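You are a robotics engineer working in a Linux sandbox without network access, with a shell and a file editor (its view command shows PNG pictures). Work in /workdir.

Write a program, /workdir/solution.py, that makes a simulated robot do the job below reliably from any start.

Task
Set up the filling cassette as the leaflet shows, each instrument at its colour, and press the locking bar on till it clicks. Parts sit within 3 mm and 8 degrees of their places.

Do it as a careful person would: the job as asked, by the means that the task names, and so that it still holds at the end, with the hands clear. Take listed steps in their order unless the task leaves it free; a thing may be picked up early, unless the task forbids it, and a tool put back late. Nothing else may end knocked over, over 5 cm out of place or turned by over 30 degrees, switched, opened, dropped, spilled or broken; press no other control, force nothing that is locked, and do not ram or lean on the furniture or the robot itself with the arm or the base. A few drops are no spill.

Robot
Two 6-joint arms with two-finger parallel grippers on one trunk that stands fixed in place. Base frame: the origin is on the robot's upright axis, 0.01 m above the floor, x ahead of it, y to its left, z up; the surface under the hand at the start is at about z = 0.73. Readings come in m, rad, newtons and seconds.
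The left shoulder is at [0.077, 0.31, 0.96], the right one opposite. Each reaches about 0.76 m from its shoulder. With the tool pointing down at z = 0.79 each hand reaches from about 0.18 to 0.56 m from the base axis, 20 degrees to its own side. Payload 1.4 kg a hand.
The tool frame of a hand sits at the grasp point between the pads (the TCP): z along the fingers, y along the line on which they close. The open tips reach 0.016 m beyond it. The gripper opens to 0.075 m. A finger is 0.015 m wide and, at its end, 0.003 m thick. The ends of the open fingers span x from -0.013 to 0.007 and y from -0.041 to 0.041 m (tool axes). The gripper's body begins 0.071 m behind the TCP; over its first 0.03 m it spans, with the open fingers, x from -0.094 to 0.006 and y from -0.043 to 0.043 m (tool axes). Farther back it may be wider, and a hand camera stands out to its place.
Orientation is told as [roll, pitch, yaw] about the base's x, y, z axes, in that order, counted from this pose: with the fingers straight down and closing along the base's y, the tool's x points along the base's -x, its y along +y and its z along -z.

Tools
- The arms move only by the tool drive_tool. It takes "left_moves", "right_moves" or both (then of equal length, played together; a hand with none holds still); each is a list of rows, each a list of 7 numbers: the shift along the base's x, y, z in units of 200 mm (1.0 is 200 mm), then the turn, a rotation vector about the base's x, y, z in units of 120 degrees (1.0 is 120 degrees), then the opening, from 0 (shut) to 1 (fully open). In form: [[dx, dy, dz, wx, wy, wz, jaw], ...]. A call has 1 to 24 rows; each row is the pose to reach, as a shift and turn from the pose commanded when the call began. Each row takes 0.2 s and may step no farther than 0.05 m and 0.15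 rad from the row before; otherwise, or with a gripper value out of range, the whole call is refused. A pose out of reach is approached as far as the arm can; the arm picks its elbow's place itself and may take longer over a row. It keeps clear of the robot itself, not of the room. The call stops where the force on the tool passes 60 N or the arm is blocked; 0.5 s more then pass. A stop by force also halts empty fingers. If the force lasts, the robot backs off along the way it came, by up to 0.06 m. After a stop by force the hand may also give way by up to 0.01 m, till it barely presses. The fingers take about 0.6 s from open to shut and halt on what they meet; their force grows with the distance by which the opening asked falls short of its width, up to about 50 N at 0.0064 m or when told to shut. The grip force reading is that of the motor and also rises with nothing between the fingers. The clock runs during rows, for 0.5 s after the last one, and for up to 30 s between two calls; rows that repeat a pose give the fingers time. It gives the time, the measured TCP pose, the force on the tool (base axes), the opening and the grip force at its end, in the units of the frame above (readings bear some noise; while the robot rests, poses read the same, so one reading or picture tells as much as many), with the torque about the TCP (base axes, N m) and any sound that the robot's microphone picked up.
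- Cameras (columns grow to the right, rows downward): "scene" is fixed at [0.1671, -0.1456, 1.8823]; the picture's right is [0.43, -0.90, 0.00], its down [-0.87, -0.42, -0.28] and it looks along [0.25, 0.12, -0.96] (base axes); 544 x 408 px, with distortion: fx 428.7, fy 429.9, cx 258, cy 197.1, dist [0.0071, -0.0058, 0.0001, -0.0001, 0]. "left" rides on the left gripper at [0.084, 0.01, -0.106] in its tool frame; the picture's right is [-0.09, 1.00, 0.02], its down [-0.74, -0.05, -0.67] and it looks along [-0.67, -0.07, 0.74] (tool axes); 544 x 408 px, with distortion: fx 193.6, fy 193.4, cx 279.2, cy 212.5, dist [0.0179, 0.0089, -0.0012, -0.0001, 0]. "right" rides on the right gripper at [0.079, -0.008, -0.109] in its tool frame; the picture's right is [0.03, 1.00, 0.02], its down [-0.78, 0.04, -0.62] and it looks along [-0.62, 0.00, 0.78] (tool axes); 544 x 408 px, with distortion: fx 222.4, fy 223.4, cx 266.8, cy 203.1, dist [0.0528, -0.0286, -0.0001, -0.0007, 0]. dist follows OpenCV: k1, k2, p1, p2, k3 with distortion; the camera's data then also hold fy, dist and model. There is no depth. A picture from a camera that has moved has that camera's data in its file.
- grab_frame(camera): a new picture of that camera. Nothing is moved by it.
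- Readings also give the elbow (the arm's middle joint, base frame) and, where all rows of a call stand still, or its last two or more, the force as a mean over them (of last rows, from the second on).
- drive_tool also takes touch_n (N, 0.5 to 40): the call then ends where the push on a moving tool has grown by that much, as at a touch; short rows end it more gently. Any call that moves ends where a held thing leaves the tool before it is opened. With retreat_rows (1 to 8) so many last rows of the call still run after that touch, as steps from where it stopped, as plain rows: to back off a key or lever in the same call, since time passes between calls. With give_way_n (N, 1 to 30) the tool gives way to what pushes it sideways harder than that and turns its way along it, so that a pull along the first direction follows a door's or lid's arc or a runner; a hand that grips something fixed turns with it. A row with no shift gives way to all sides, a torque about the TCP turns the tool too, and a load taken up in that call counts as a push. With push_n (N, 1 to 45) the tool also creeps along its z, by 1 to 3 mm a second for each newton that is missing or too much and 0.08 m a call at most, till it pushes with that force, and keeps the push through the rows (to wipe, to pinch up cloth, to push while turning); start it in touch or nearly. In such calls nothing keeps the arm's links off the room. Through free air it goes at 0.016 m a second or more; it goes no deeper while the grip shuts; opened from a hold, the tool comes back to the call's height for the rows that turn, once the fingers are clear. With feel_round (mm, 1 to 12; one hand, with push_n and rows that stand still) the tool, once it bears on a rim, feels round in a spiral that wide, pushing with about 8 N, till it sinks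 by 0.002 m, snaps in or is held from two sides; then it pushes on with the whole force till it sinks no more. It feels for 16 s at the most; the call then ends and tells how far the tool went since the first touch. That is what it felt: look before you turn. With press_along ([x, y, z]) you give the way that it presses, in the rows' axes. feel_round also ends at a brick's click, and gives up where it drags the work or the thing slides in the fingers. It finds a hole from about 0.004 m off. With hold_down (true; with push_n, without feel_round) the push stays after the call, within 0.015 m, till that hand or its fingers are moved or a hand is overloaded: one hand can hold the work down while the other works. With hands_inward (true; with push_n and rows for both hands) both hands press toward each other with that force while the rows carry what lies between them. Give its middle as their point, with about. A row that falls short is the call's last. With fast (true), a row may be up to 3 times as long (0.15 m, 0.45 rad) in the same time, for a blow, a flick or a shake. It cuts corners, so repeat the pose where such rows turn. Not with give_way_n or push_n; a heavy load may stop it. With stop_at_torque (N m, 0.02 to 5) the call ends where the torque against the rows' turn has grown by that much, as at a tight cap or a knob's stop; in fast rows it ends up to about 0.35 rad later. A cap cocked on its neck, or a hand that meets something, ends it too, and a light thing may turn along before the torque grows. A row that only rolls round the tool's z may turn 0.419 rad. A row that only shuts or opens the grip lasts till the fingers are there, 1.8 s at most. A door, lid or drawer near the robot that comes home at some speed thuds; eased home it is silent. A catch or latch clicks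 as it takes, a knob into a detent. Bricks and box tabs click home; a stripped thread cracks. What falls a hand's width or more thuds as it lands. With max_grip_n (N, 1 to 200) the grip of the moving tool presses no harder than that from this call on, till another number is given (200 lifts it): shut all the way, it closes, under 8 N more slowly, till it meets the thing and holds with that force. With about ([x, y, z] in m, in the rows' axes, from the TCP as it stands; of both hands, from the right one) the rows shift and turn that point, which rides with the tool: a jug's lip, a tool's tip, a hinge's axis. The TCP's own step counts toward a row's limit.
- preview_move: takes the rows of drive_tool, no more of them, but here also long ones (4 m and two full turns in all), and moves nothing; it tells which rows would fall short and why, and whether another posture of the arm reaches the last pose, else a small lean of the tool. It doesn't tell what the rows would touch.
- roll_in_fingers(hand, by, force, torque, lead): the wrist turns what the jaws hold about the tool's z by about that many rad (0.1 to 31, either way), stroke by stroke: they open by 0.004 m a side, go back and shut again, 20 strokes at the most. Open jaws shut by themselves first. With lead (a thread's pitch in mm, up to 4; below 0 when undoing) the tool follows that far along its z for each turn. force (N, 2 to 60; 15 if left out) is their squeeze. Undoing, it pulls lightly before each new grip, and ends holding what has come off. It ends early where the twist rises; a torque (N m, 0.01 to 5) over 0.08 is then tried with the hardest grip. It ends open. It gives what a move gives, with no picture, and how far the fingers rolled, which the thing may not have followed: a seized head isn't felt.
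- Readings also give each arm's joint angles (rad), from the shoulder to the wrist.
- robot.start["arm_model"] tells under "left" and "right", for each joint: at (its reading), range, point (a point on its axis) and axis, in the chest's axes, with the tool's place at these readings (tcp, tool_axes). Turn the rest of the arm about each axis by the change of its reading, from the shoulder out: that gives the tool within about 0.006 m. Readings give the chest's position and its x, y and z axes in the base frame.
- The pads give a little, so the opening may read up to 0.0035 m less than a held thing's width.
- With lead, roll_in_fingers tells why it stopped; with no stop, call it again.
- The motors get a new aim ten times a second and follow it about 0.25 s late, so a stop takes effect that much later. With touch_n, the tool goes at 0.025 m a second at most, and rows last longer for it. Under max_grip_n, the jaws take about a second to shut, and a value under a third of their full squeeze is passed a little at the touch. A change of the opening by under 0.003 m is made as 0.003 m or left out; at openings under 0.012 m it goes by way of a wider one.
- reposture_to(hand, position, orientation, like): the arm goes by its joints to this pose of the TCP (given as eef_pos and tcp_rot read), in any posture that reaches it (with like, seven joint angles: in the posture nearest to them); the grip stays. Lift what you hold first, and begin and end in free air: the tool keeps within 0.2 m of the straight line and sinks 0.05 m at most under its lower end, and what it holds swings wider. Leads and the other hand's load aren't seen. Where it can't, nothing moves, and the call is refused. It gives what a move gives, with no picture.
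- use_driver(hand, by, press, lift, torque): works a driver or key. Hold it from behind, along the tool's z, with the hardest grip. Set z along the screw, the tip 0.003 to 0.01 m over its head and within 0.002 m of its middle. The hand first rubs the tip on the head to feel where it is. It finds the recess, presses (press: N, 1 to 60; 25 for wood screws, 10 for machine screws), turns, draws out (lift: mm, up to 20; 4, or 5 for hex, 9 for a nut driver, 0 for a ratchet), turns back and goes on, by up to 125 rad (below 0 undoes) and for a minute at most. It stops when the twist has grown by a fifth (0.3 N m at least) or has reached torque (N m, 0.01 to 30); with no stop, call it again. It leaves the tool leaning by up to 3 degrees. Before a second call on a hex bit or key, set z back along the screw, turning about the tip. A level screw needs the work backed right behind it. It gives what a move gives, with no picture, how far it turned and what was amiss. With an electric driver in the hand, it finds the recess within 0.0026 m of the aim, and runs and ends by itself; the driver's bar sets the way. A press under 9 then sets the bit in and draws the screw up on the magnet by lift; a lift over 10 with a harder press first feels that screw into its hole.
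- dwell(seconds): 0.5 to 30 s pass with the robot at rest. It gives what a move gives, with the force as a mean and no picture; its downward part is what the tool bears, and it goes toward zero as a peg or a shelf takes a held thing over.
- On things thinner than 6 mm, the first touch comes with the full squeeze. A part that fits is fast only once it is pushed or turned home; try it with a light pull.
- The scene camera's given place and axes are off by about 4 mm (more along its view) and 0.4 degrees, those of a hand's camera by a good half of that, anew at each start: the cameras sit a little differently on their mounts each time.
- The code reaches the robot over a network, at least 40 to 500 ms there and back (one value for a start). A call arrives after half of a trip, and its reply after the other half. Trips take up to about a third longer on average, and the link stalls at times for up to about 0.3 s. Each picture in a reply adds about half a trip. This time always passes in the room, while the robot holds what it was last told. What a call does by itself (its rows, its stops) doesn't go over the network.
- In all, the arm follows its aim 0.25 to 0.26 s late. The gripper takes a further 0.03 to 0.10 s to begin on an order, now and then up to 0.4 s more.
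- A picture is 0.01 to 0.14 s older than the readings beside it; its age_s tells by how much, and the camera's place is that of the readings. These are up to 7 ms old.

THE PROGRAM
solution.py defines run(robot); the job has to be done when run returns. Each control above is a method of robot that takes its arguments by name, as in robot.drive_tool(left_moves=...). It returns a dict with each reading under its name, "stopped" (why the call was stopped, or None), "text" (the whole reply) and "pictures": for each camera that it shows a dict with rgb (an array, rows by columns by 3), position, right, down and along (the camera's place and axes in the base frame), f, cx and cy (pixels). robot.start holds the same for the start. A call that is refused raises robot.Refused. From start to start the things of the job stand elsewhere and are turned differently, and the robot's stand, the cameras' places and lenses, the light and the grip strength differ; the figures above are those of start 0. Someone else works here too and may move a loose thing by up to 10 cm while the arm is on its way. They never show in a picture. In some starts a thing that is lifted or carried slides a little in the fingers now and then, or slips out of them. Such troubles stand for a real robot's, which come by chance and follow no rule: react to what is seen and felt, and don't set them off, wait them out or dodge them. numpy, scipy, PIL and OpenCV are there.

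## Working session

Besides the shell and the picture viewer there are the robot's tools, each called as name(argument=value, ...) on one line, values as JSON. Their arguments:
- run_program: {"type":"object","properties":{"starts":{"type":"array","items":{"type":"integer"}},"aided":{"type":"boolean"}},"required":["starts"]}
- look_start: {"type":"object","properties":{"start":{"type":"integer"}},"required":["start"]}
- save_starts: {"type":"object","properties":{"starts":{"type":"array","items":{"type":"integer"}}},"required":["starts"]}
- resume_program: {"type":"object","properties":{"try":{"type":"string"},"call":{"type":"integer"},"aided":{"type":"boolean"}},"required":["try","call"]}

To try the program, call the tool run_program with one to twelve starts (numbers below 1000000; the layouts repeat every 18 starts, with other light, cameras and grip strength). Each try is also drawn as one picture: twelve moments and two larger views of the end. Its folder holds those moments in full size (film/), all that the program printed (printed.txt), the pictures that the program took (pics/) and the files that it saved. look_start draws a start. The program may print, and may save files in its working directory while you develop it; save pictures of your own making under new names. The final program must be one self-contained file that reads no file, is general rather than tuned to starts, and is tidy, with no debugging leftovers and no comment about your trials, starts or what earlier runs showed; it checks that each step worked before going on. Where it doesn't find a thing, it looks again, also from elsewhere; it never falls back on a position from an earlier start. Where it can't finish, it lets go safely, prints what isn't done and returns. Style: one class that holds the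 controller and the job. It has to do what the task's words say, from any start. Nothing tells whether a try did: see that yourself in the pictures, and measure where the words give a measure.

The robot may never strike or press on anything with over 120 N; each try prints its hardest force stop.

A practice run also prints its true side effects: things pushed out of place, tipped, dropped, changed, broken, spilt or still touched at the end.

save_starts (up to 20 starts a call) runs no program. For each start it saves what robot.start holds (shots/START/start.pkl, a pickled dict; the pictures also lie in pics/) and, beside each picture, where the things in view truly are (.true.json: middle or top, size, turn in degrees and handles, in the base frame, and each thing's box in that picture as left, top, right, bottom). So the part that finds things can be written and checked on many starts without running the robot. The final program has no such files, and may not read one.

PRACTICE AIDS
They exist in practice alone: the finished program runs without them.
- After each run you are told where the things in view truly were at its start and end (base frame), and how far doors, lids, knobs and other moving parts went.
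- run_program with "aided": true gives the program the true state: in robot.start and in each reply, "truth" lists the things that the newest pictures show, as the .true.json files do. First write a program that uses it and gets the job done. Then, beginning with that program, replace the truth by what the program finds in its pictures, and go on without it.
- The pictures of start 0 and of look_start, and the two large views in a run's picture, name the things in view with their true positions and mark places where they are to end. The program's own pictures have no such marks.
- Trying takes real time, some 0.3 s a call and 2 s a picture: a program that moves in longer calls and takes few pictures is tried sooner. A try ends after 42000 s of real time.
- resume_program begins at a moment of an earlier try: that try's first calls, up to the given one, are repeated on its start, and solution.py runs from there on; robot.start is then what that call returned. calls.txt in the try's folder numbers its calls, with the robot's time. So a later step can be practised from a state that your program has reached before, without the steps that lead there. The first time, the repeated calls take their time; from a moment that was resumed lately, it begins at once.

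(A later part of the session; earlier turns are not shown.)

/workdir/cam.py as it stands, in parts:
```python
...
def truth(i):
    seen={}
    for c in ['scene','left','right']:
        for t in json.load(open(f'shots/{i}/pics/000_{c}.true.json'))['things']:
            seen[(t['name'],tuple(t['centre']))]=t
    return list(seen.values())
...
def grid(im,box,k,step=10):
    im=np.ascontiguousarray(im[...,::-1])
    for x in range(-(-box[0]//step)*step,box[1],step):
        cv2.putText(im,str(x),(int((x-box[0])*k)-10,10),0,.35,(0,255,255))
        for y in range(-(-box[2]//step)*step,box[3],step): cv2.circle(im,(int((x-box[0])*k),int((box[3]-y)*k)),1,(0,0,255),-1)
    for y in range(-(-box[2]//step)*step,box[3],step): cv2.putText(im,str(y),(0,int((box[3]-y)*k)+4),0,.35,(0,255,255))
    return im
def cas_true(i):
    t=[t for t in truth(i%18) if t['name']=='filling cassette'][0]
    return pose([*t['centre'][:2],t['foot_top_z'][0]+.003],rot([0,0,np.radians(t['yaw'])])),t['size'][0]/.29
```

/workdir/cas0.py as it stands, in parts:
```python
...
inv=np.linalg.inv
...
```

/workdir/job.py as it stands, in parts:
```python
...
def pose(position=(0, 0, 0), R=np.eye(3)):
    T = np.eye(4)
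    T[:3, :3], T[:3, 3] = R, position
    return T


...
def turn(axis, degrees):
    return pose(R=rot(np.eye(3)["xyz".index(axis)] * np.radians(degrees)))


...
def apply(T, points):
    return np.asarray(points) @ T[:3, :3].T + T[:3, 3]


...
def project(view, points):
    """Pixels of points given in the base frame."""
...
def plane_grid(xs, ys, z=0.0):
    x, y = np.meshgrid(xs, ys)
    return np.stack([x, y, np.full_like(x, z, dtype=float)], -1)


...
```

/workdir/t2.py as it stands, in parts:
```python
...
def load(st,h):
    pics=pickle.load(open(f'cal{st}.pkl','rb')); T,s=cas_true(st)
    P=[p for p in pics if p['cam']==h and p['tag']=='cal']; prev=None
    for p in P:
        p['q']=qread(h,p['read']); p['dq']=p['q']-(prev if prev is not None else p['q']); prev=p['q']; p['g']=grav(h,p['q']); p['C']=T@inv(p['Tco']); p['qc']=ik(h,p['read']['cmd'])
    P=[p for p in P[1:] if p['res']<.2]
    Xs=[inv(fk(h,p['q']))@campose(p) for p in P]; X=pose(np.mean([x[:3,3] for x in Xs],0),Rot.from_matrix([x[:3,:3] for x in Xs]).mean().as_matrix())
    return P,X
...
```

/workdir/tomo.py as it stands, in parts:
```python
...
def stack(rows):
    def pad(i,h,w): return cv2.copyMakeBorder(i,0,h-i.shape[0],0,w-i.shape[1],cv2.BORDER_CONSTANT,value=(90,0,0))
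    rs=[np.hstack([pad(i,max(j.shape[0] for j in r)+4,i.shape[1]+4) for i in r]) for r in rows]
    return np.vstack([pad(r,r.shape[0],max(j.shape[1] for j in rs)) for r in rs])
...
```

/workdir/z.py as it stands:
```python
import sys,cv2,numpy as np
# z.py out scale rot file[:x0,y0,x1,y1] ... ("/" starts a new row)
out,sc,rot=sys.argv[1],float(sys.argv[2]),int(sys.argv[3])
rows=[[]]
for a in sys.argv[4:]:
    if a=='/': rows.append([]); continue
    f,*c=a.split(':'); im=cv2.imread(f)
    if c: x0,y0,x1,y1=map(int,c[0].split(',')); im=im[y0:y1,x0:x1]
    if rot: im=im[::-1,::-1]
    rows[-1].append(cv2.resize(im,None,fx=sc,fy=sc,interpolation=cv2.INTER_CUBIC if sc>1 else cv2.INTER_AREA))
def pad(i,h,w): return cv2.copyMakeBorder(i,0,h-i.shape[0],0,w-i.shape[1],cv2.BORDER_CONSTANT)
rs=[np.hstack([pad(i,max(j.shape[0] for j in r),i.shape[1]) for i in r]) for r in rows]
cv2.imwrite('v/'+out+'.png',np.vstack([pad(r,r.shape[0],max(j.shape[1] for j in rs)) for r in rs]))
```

```bash
cd /workdir && cat runs/007_start16/log.txt; ls runs/007_start16 runs/007_start16/pics | head -120; python3 - <<'E'
import json
print(json.dumps(json.load(open('shots/16/pics/000_scene.true.json')))[:5000])
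E
```

```text
cal 58.58190703392029 49 [391.9 -97.5 740.9] -86.4768509948583 306.380813751913 0.7346055067308629
right [ 26.6  -9.8  -3.7 -21.6   3.4   0.4] [-0.   0.8  1.4  8.1  4.5  0. ] [ 0.1 -0.2  3.   2.7 -0.9  1.2] [109.   96.5  94.2]
left [ 37.1   3.2 -11.2  53.4  17.6  41. ] [-0.   0.7  2.7  5.5  8.8 -0. ] [-1.3 -0.4  2.5  0.7 -1.1  2. ] [109.2  97.1  93.2]
socket 0 -10 0 [-0.   1.  -0.1  2.6 -5.3 -0. ]
socket 0 -10 0 [ 0.4  0.8  0.1  4.1 -4.6 -1.2]
skip socket 0 -10 0 -0.35318454293766216 0.7984853147450796
socket 80 0 0 [-0.7 -0.8  0.5 -0.9 -2.9 -3.9]
socket -70 0 0 None
silicone rail -85 0 0 None
silicone rail 0 0 0 [ 0.   0.4 -0.1  7.2 -3.5 -4.2]
silicone rail 0 25 0 [ 0.8  1.2 -0.1  6.6 -6.4 -1.3]
silicone rail 75 0 0 None
silicone rail 75 25 0 None
locking bar -85 0 0 None
locking bar 0 0 0 None
locking bar 0 25 0 None
locking bar 75 0 0 None
locking bar 75 25 0 None
red bur stand -85 0 0 None
red bur stand 0 0 0 None
red bur stand 0 25 0 None
red bur stand 75 0 0 None
red bur stand 75 25 0 [-0.4  0.3 -0.4  7.5 -1.9 -3.5]
liner cup -85 0 0 None
liner cup 0 0 0 None
liner cup 0 25 0 None
liner cup 75 0 0 None
liner cup 75 25 0 None
pellet holder -85 0 0 None
pellet holder 0 0 0 None
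pellet holder 0 25 0 None
pellet holder 75 0 0 None
pellet holder 75 25 0 None
red mirror -85 0 0 None
red mirror -85 25 0 [ 1.9 -0.8 -0.5 -4.9 -1.8 -0.4]
red mirror 0 -10 0 [ 1.9 -1.3  2.3 -0.8 -8.4  0.5]
red mirror 0 25 0 [ 1.3  0.   0.8 -5.5 -4.2 -0.6]
white liner applicator -85 0 0 None
white liner applicator -85 25 0 None
white liner applicator 0 -10 0 None
white liner applicator 0 25 0 None
runs/007_start16:
calls.txt
film
film.png
log.txt
model.pkl
pics
printed.txt
solution.py

runs/007_start16/pics:
000_left.json
000_left.png
000_right.json
000_right.png
000_scene.json
000_scene.png
004_left.json
004_left.png
007_left.json
007_left.png
011_left.json
011_left.png
014_left.json
014_left.png
018_left.json
018_left.png
022_left.json
022_left.png
025_left.json
025_left.png
029_left.json
029_left.png
034_right.json
034_right.png
038_right.json
038_right.png
042_right.json
042_right.png
045_right.json
045_right.png
049_right.json
049_right.png
052_right.json
052_right.png
056_right.json
056_right.png
060_right.json
060_right.png
064_right.json
064_right.png
067_right.json
067_right.png
071_right.json
071_right.png
075_right.json
075_right.png
078_right.json
078_right.png
082_right.json
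082_right.png
085_right.json
085_right.png
089_right.json
089_right.png
092_right.json
092_right.png
097_right.json
097_right.png
101_right.json
101_right.png
104_right.json
104_right.png
108_right.json
108_right.png
111_right.json
111_right.png
116_right.json
116_right.png
119_right.json
119_right.png
123_right.json
123_right.png
126_right.json
126_right.png
130_right.json
130_right.png
134_right.json
134_right.png
138_right.json
138_right.png
141_right.json
141_right.png
144_right.json
144_right.png
148_right.json
148_right.png
152_right.json
152_right.png
156_right.json
156_right.png
159_right.json
159_right.png
162_right.json
162_right.png
166_right.json
166_right.png
170_left.json
170_left.png
174_left.json
174_left.png
177_left.json
177_left.png
180_left.json
180_left.png
184_left.json
184_left.png
187_left.json
187_left.png
190_left.json
{"time_s": 0.0, "things": [{"name": "filling cassette", "centre": [0.393, -0.106, 0.753], "size": [0.306, 0.201, 0.038], "yaw": -88.0, "tilt": 0, "foot_top_z": [0.734, 0.772], "box": [214, 145, 369, 263]}, {"name": "silicone rail", "centre": [0.305, -0.424, 0.751], "size": [0.22, 0.013, 0.021], "yaw": 91.0, "tilt": 0, "foot_top_z": [0.74, 0.761], "box": [395, 274, 475, 305]}, {"name": "silicone rail", "centre": [0.347, -0.399, 0.751], "size": [0.22, 0.013, 0.021], "yaw": 93.0, "tilt": 0, "foot_top_z": [0.74, 0.761], "box": [386, 252, 467, 280]}, {"name": "red mirror", "centre": [0.378, 0.154, 0.756], "size": [0.021, 0.175, 0.011], "yaw": -91.0, "tilt": 6, "foot_top_z": [0.75, 0.763], "box": [165, 141, 199, 209]}, {"name": "orange explorer", "centre": [0.382, 0.275, 0.756], "size": [0.013, 0.176, 0.011], "yaw": 89.0, "tilt": 6, "foot_top_z": [0.75, 0.762], "box": [115, 125, 148, 192]}, {"name": "yellow pocket probe", "centre": [0.377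, 0.093, 0.756], "size": [0.017, 0.176, 0.011], "yaw": -91.0, "tilt": 6, "foot_top_z": [0.75, 0.762], "box": [191, 148, 221, 219]}, {"name": "green excavator", "centre": [0.382, 0.306, 0.756], "size": [0.011, 0.172, 0.011], "yaw": -91.0, "tilt": 6, "foot_top_z": [0.751, 0.762], "box": [103, 132, 132, 188]}, {"name": "blue plugger", "centre": [0.38, 0.215, 0.756], "size": [0.011, 0.172, 0.011], "yaw": -91.0, "tilt": 6, "foot_top_z": [0.751, 0.762], "box": [141, 132, 171, 200]}, {"name": "purple burnisher", "centre": [0.378, 0.123, 0.756], "size": [0.011, 0.172, 0.011], "yaw": -91.0, "tilt": 6, "foot_top_z": [0.751, 0.762], "box": [180, 144, 207, 214]}, {"name": "white liner applicator", "centre": [0.381, 0.246, 0.756], "size": [0.011, 0.174, 0.011], "yaw": 89.0, "tilt": 6, "foot_top_z": [0.751, 0.762], "box": [126, 148, 150, 194]}, {"name": "black composite paddle", "centre": [0.379, 0.184, 0.756], "size": [0.011, 0.169, 0.011], "yaw": -91.0, "tilt": 6, "foot_top_z": [0.751, 0.762], "box": [152, 137, 186, 204]}, {"name": "red bur stand", "centre": [0.441, -0.352, 0.76], "size": [0.025, 0.046, 0.04], "yaw": 92.0, "tilt": 0, "foot_top_z": [0.74, 0.78], "box": [396, 205, 414, 229]}, {"name": "liner cup", "centre": [0.458, -0.422, 0.755], "size": [0.032, 0.032, 0.03], "yaw": -148.0, "tilt": 0, "foot_top_z": [0.74, 0.77], "box": [428, 211, 447, 228]}, {"name": "pellet holder", "centre": [0.448, -0.476, 0.758], "size": [0.025, 0.025, 0.037], "yaw": 180.0, "tilt": 0, "foot_top_z": [0.74, 0.777], "box": [452, 223, 470, 238]}, {"name": "locking bar", "centre": [0.396, -0.433, 0.751], "size": [0.247, 0.017, 0.021], "yaw": 94.0, "tilt": 0, "foot_top_z": [0.74, 0.761], "box": [380, 230, 492, 265]}, {"name": "grey drying tray", "centre": [0.38, 0.199, 0.748], "size": [0.264, 0.211, 0.027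], "yaw": -91.0, "tilt": 0, "foot_top_z": [0.734, 0.762], "box": [94, 119, 233, 229]}]}
```

View /workdir/start0/pics/000_scene.png

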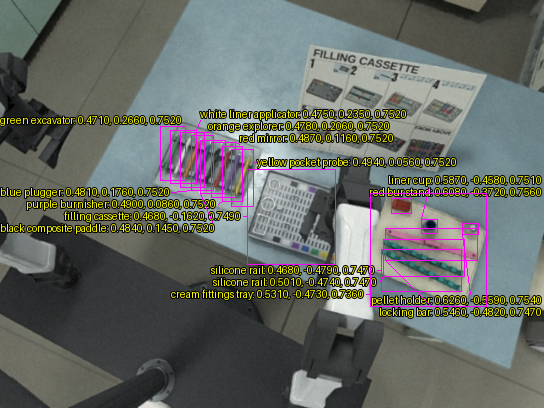

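```bash
cd /workdir && P=runs/007_start16/pics; ls $P/*.png | sed -n 20,70p | xargs -n1 basename | tr '\n' ' '; python3 z.py a 1 1 $P/064_right.png $P/067_right.png $P/071_right.png / $P/075_right.png $P/078_right.png $P/082_right.png / $P/085_right.png $P/089_right.png $P/092_right.png
```

```text
064_right.png 067_right.png 071_right.png 075_right.png 078_right.png 082_right.png 085_right.png 089_right.png 092_right.png 097_right.png 101_right.png 104_right.png 108_right.png 111_right.png 116_right.png 119_right.png 123_right.png 126_right.png 130_right.png 134_right.png 138_right.png 141_right.png 144_right.png 148_right.png 152_right.png 156_right.png 159_right.png 162_right.png 166_right.png 170_left.png 174_left.png 177_left.png 180_left.png 184_left.png 187_left.png 190_left.png 194_left.png 
```

View /workdir/v/a.png

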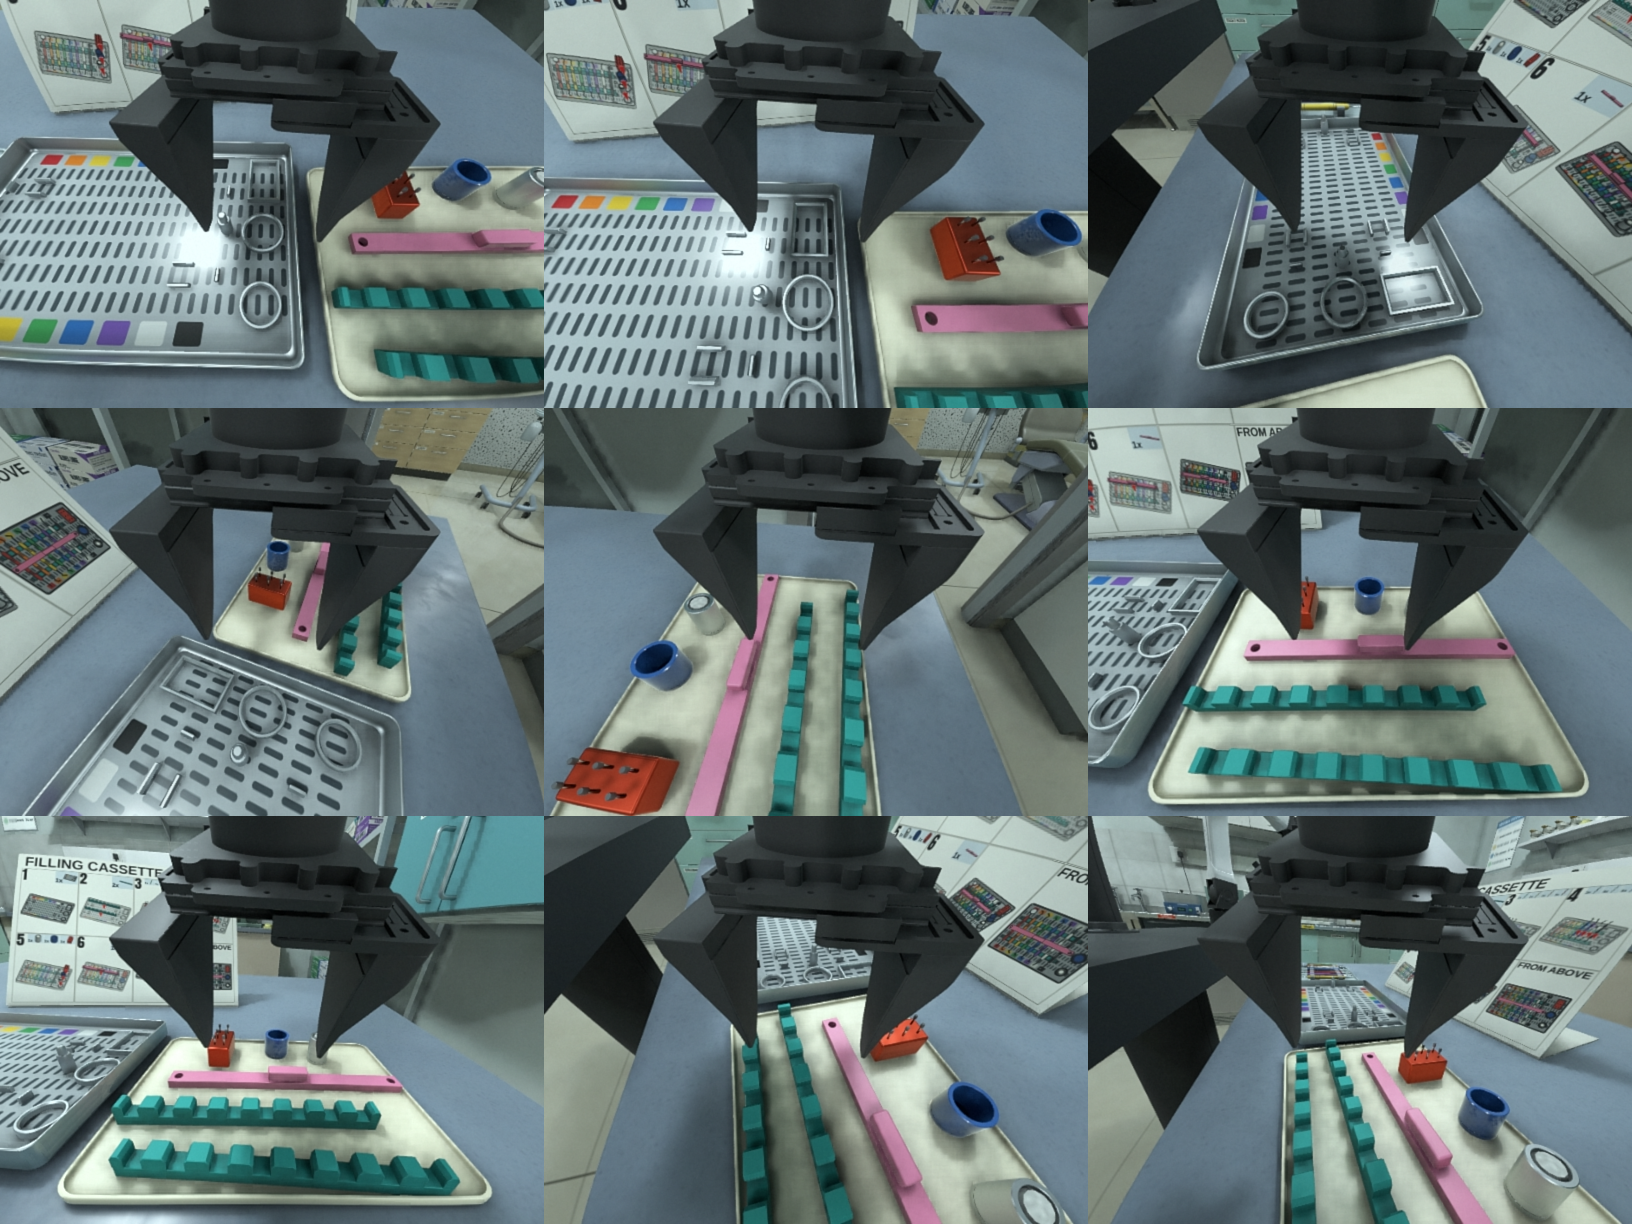

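```bash
cd /workdir && P=runs/007_start16/pics; python3 z.py a 1.5 1 $P/170_left.png:0,0,544,260 $P/174_left.png:0,0,544,260 / $P/177_left.png:0,0,544,260 $P/180_left.png:0,0,544,260 / $P/184_left.png:0,0,544,260 $P/190_left.png:0,0,544,260
```

```text
(no output)
```

View /workdir/v/a.png

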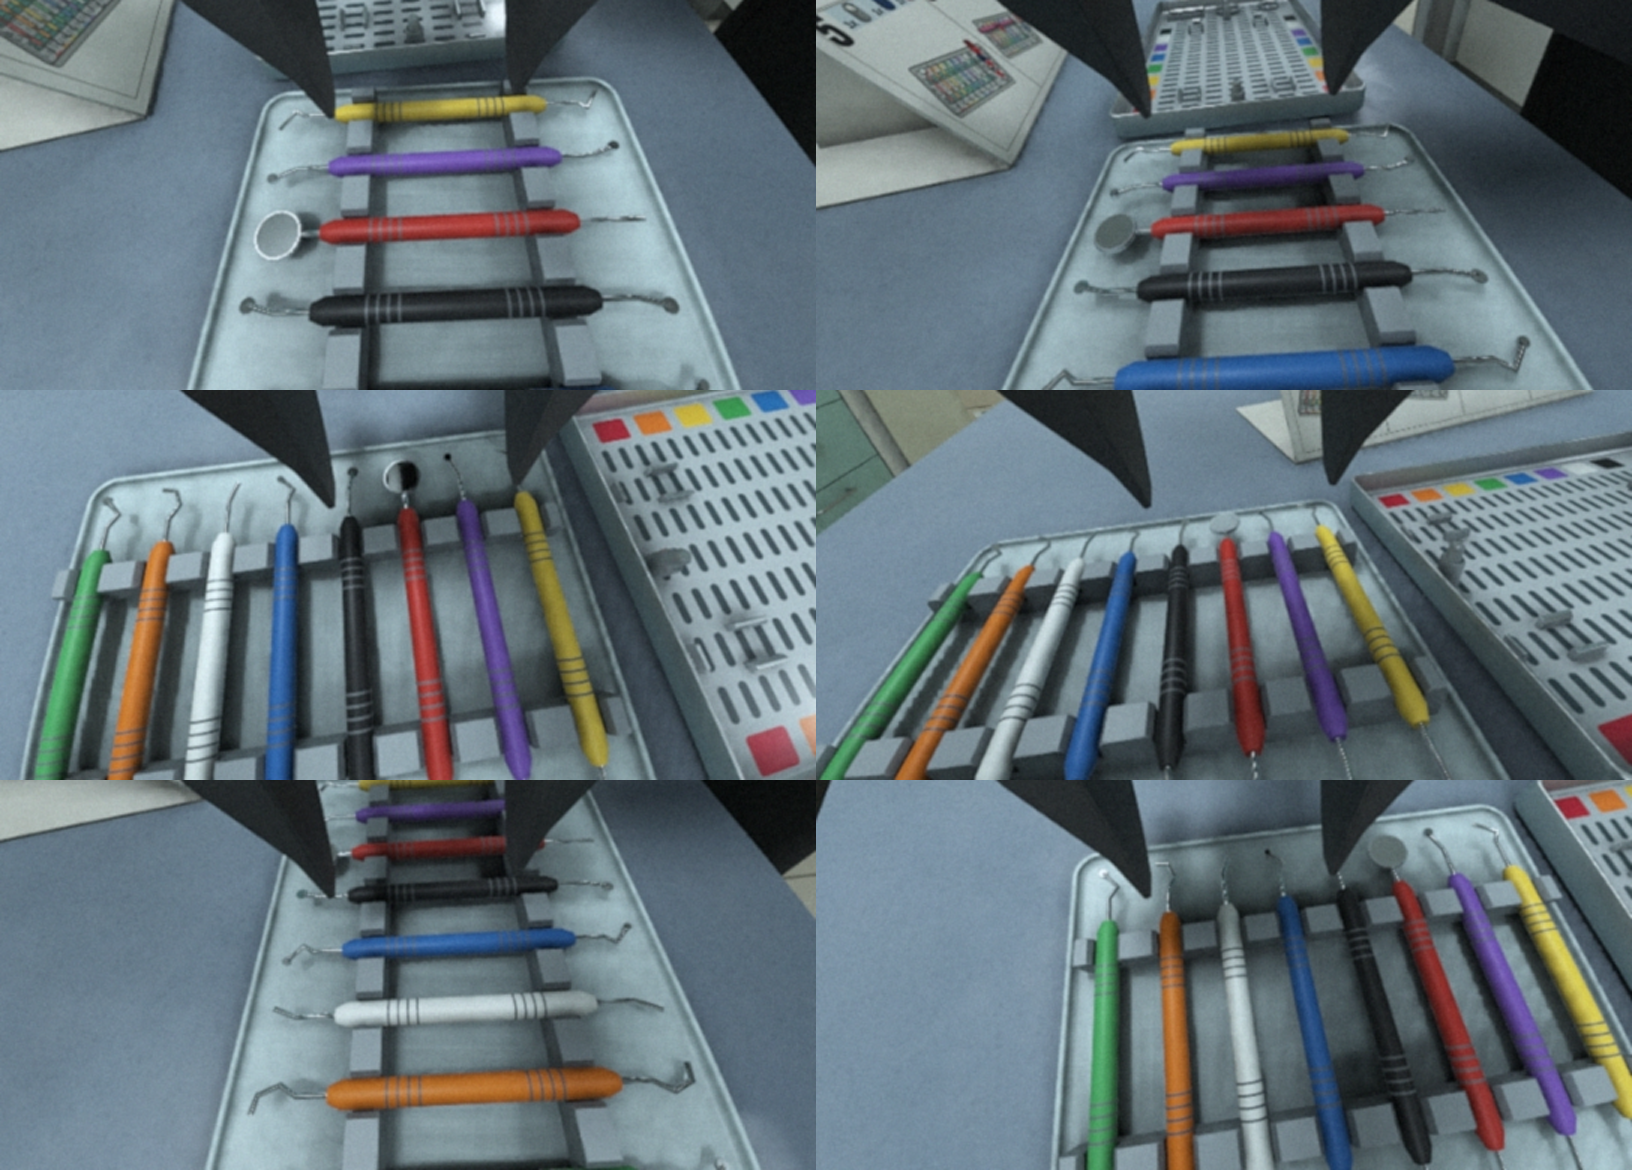

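```bash
cd /workdir && cat > m1.py <<'E'
import os; os.environ['OFFLINE']='1'
from job import *
import pickle, cam
from tomo import stack
J,V=pickle.load(open('runs/007_start16/model.pkl','rb'))
u=J['unit']
ct,s=cam.cas_true(16)
G=J['cassette']@inv(ct)
def tp(name,k=0):
    t=[t for t in cam.truth(16) if t['name']==name][k]
    return G@pose([*t['centre'][:2],t['foot_top_z'][0]])@turn('z',t['yaw'])
def ortho(v,T,bx,k,step=10):
    g=plane_grid(np.arange(bx[0],bx[1],1/k),np.arange(bx[3],bx[2],-1/k))
    px=project(v,apply(T,g*u)).astype(np.float32)
    im=cv2.remap(v.rgb,px,None,cv2.INTER_CUBIC)
    return cam.grid(np.clip(im,0,255).astype(np.uint8),bx,k,step)
def Z(z): return pose([0,0,z*u])
if __name__=='__main__':
    for i,v in enumerate(V): print(i,v.tag,end='; ')
    T=tp('silicone rail',1)
    rows=[[ortho(V[i],T@Z(20),(-115,115,-14,14),7)] for i in (5,6)]
    rows+=[[ortho(V[i],T@pose([0,6*u,0])@turn('x',90),(-115,115,-4,26),7)] for i in (5,6,10,11)]
    T=tp('locking bar')
    rows+=[[ortho(V[i],T@Z(6),(-125,125,-14,14),6.4)] for i in (10,11)]
    cv2.imwrite('v/a.png',stack(rows))
E
python3 m1.py
```

```text
0 socket; 1 socket; 2 socket; 3 socket; 4 silicone rail; 5 silicone rail; 6 silicone rail; 7 silicone rail; 8 silicone rail; 9 locking bar; 10 locking bar; 11 locking bar; 12 locking bar; 13 locking bar; 14 red bur stand; 15 red bur stand; 16 red bur stand; 17 red bur stand; 18 red bur stand; 19 liner cup; 20 liner cup; 21 liner cup; 22 liner cup; 23 liner cup; 24 pellet holder; 25 pellet holder; 26 pellet holder; 27 pellet holder; 28 pellet holder; 29 red mirror; 30 red mirror; 31 red mirror; 32 red mirror; 33 white liner applicator; 34 white liner applicator; 35 white liner applicator; 36 white liner applicator; 
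```

View /workdir/v/a.png

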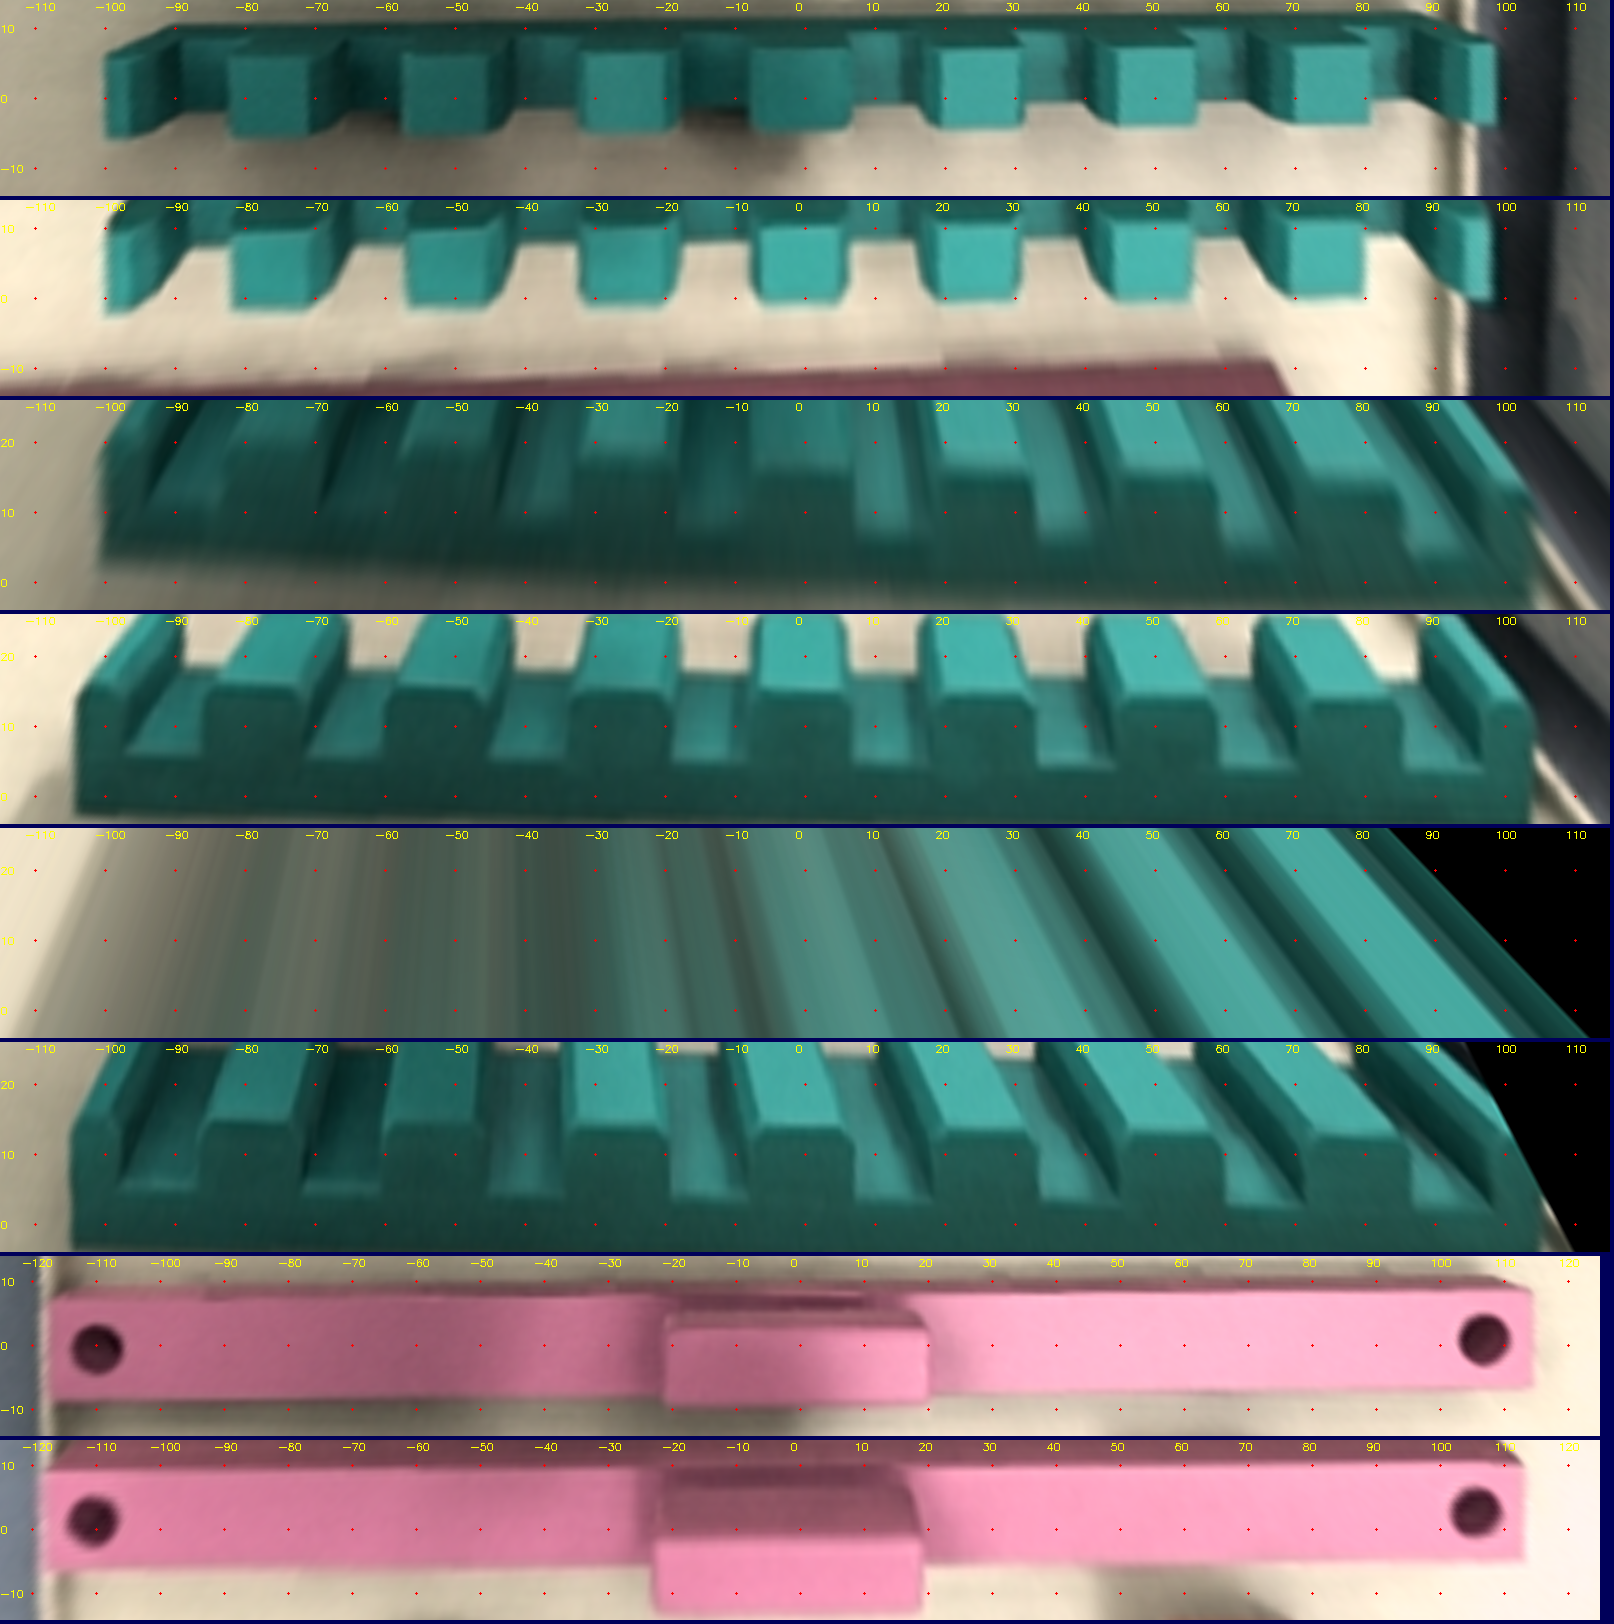

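```bash
cd /workdir && sed -i "s/^G=J\['cassette'\]@inv(ct)/ct[2,3]+=.0033; G=J['cassette']@inv(ct)/" m1.py && cat > m2.py <<'E'
from m1 import *
def crop(v,p,r=32,k=5):
    c=project(v,np.array([p]))[0]; im=cv2.getRectSubPix(np.clip(v.rgb,0,255).astype(np.uint8),(2*r,2*r),(int(c[0])+.5,int(c[1])+.5))
    return cv2.resize(im[::-1,::-1,::-1],None,fx=k,fy=k,interpolation=cv2.INTER_CUBIC)
if __name__=='__main__':
  rows=[]
  for n,ids in (('red bur stand',range(14,19)),('liner cup',range(19,24)),('pellet holder',range(24,29)),('locking bar',range(9,14))):
    p=apply(tp(n),[0,0,.017]); rows.append([crop(V[i],p,40,4) for i in ids])
  cv2.imwrite('v/a.png',stack(rows))
  rows=[]
  for n,i in (('red mirror',29),('black composite paddle',29),('white liner applicator',33),('orange explorer',33),('blue plugger',33),('yellow pocket probe',29),('purple burnisher',29),('green excavator',36)):
    rows.append([ortho(V[i],tp(n)@Z(5),(-90,90,-11,11),8.5,5)])
  cv2.imwrite('v/b.png',stack(rows))
E
sed -i "s/tp(n)@Z(5),/tp(n)@Z(5)@turn('z',90),/" m2.py; python3 m2.py
```

```text
(no output)
```

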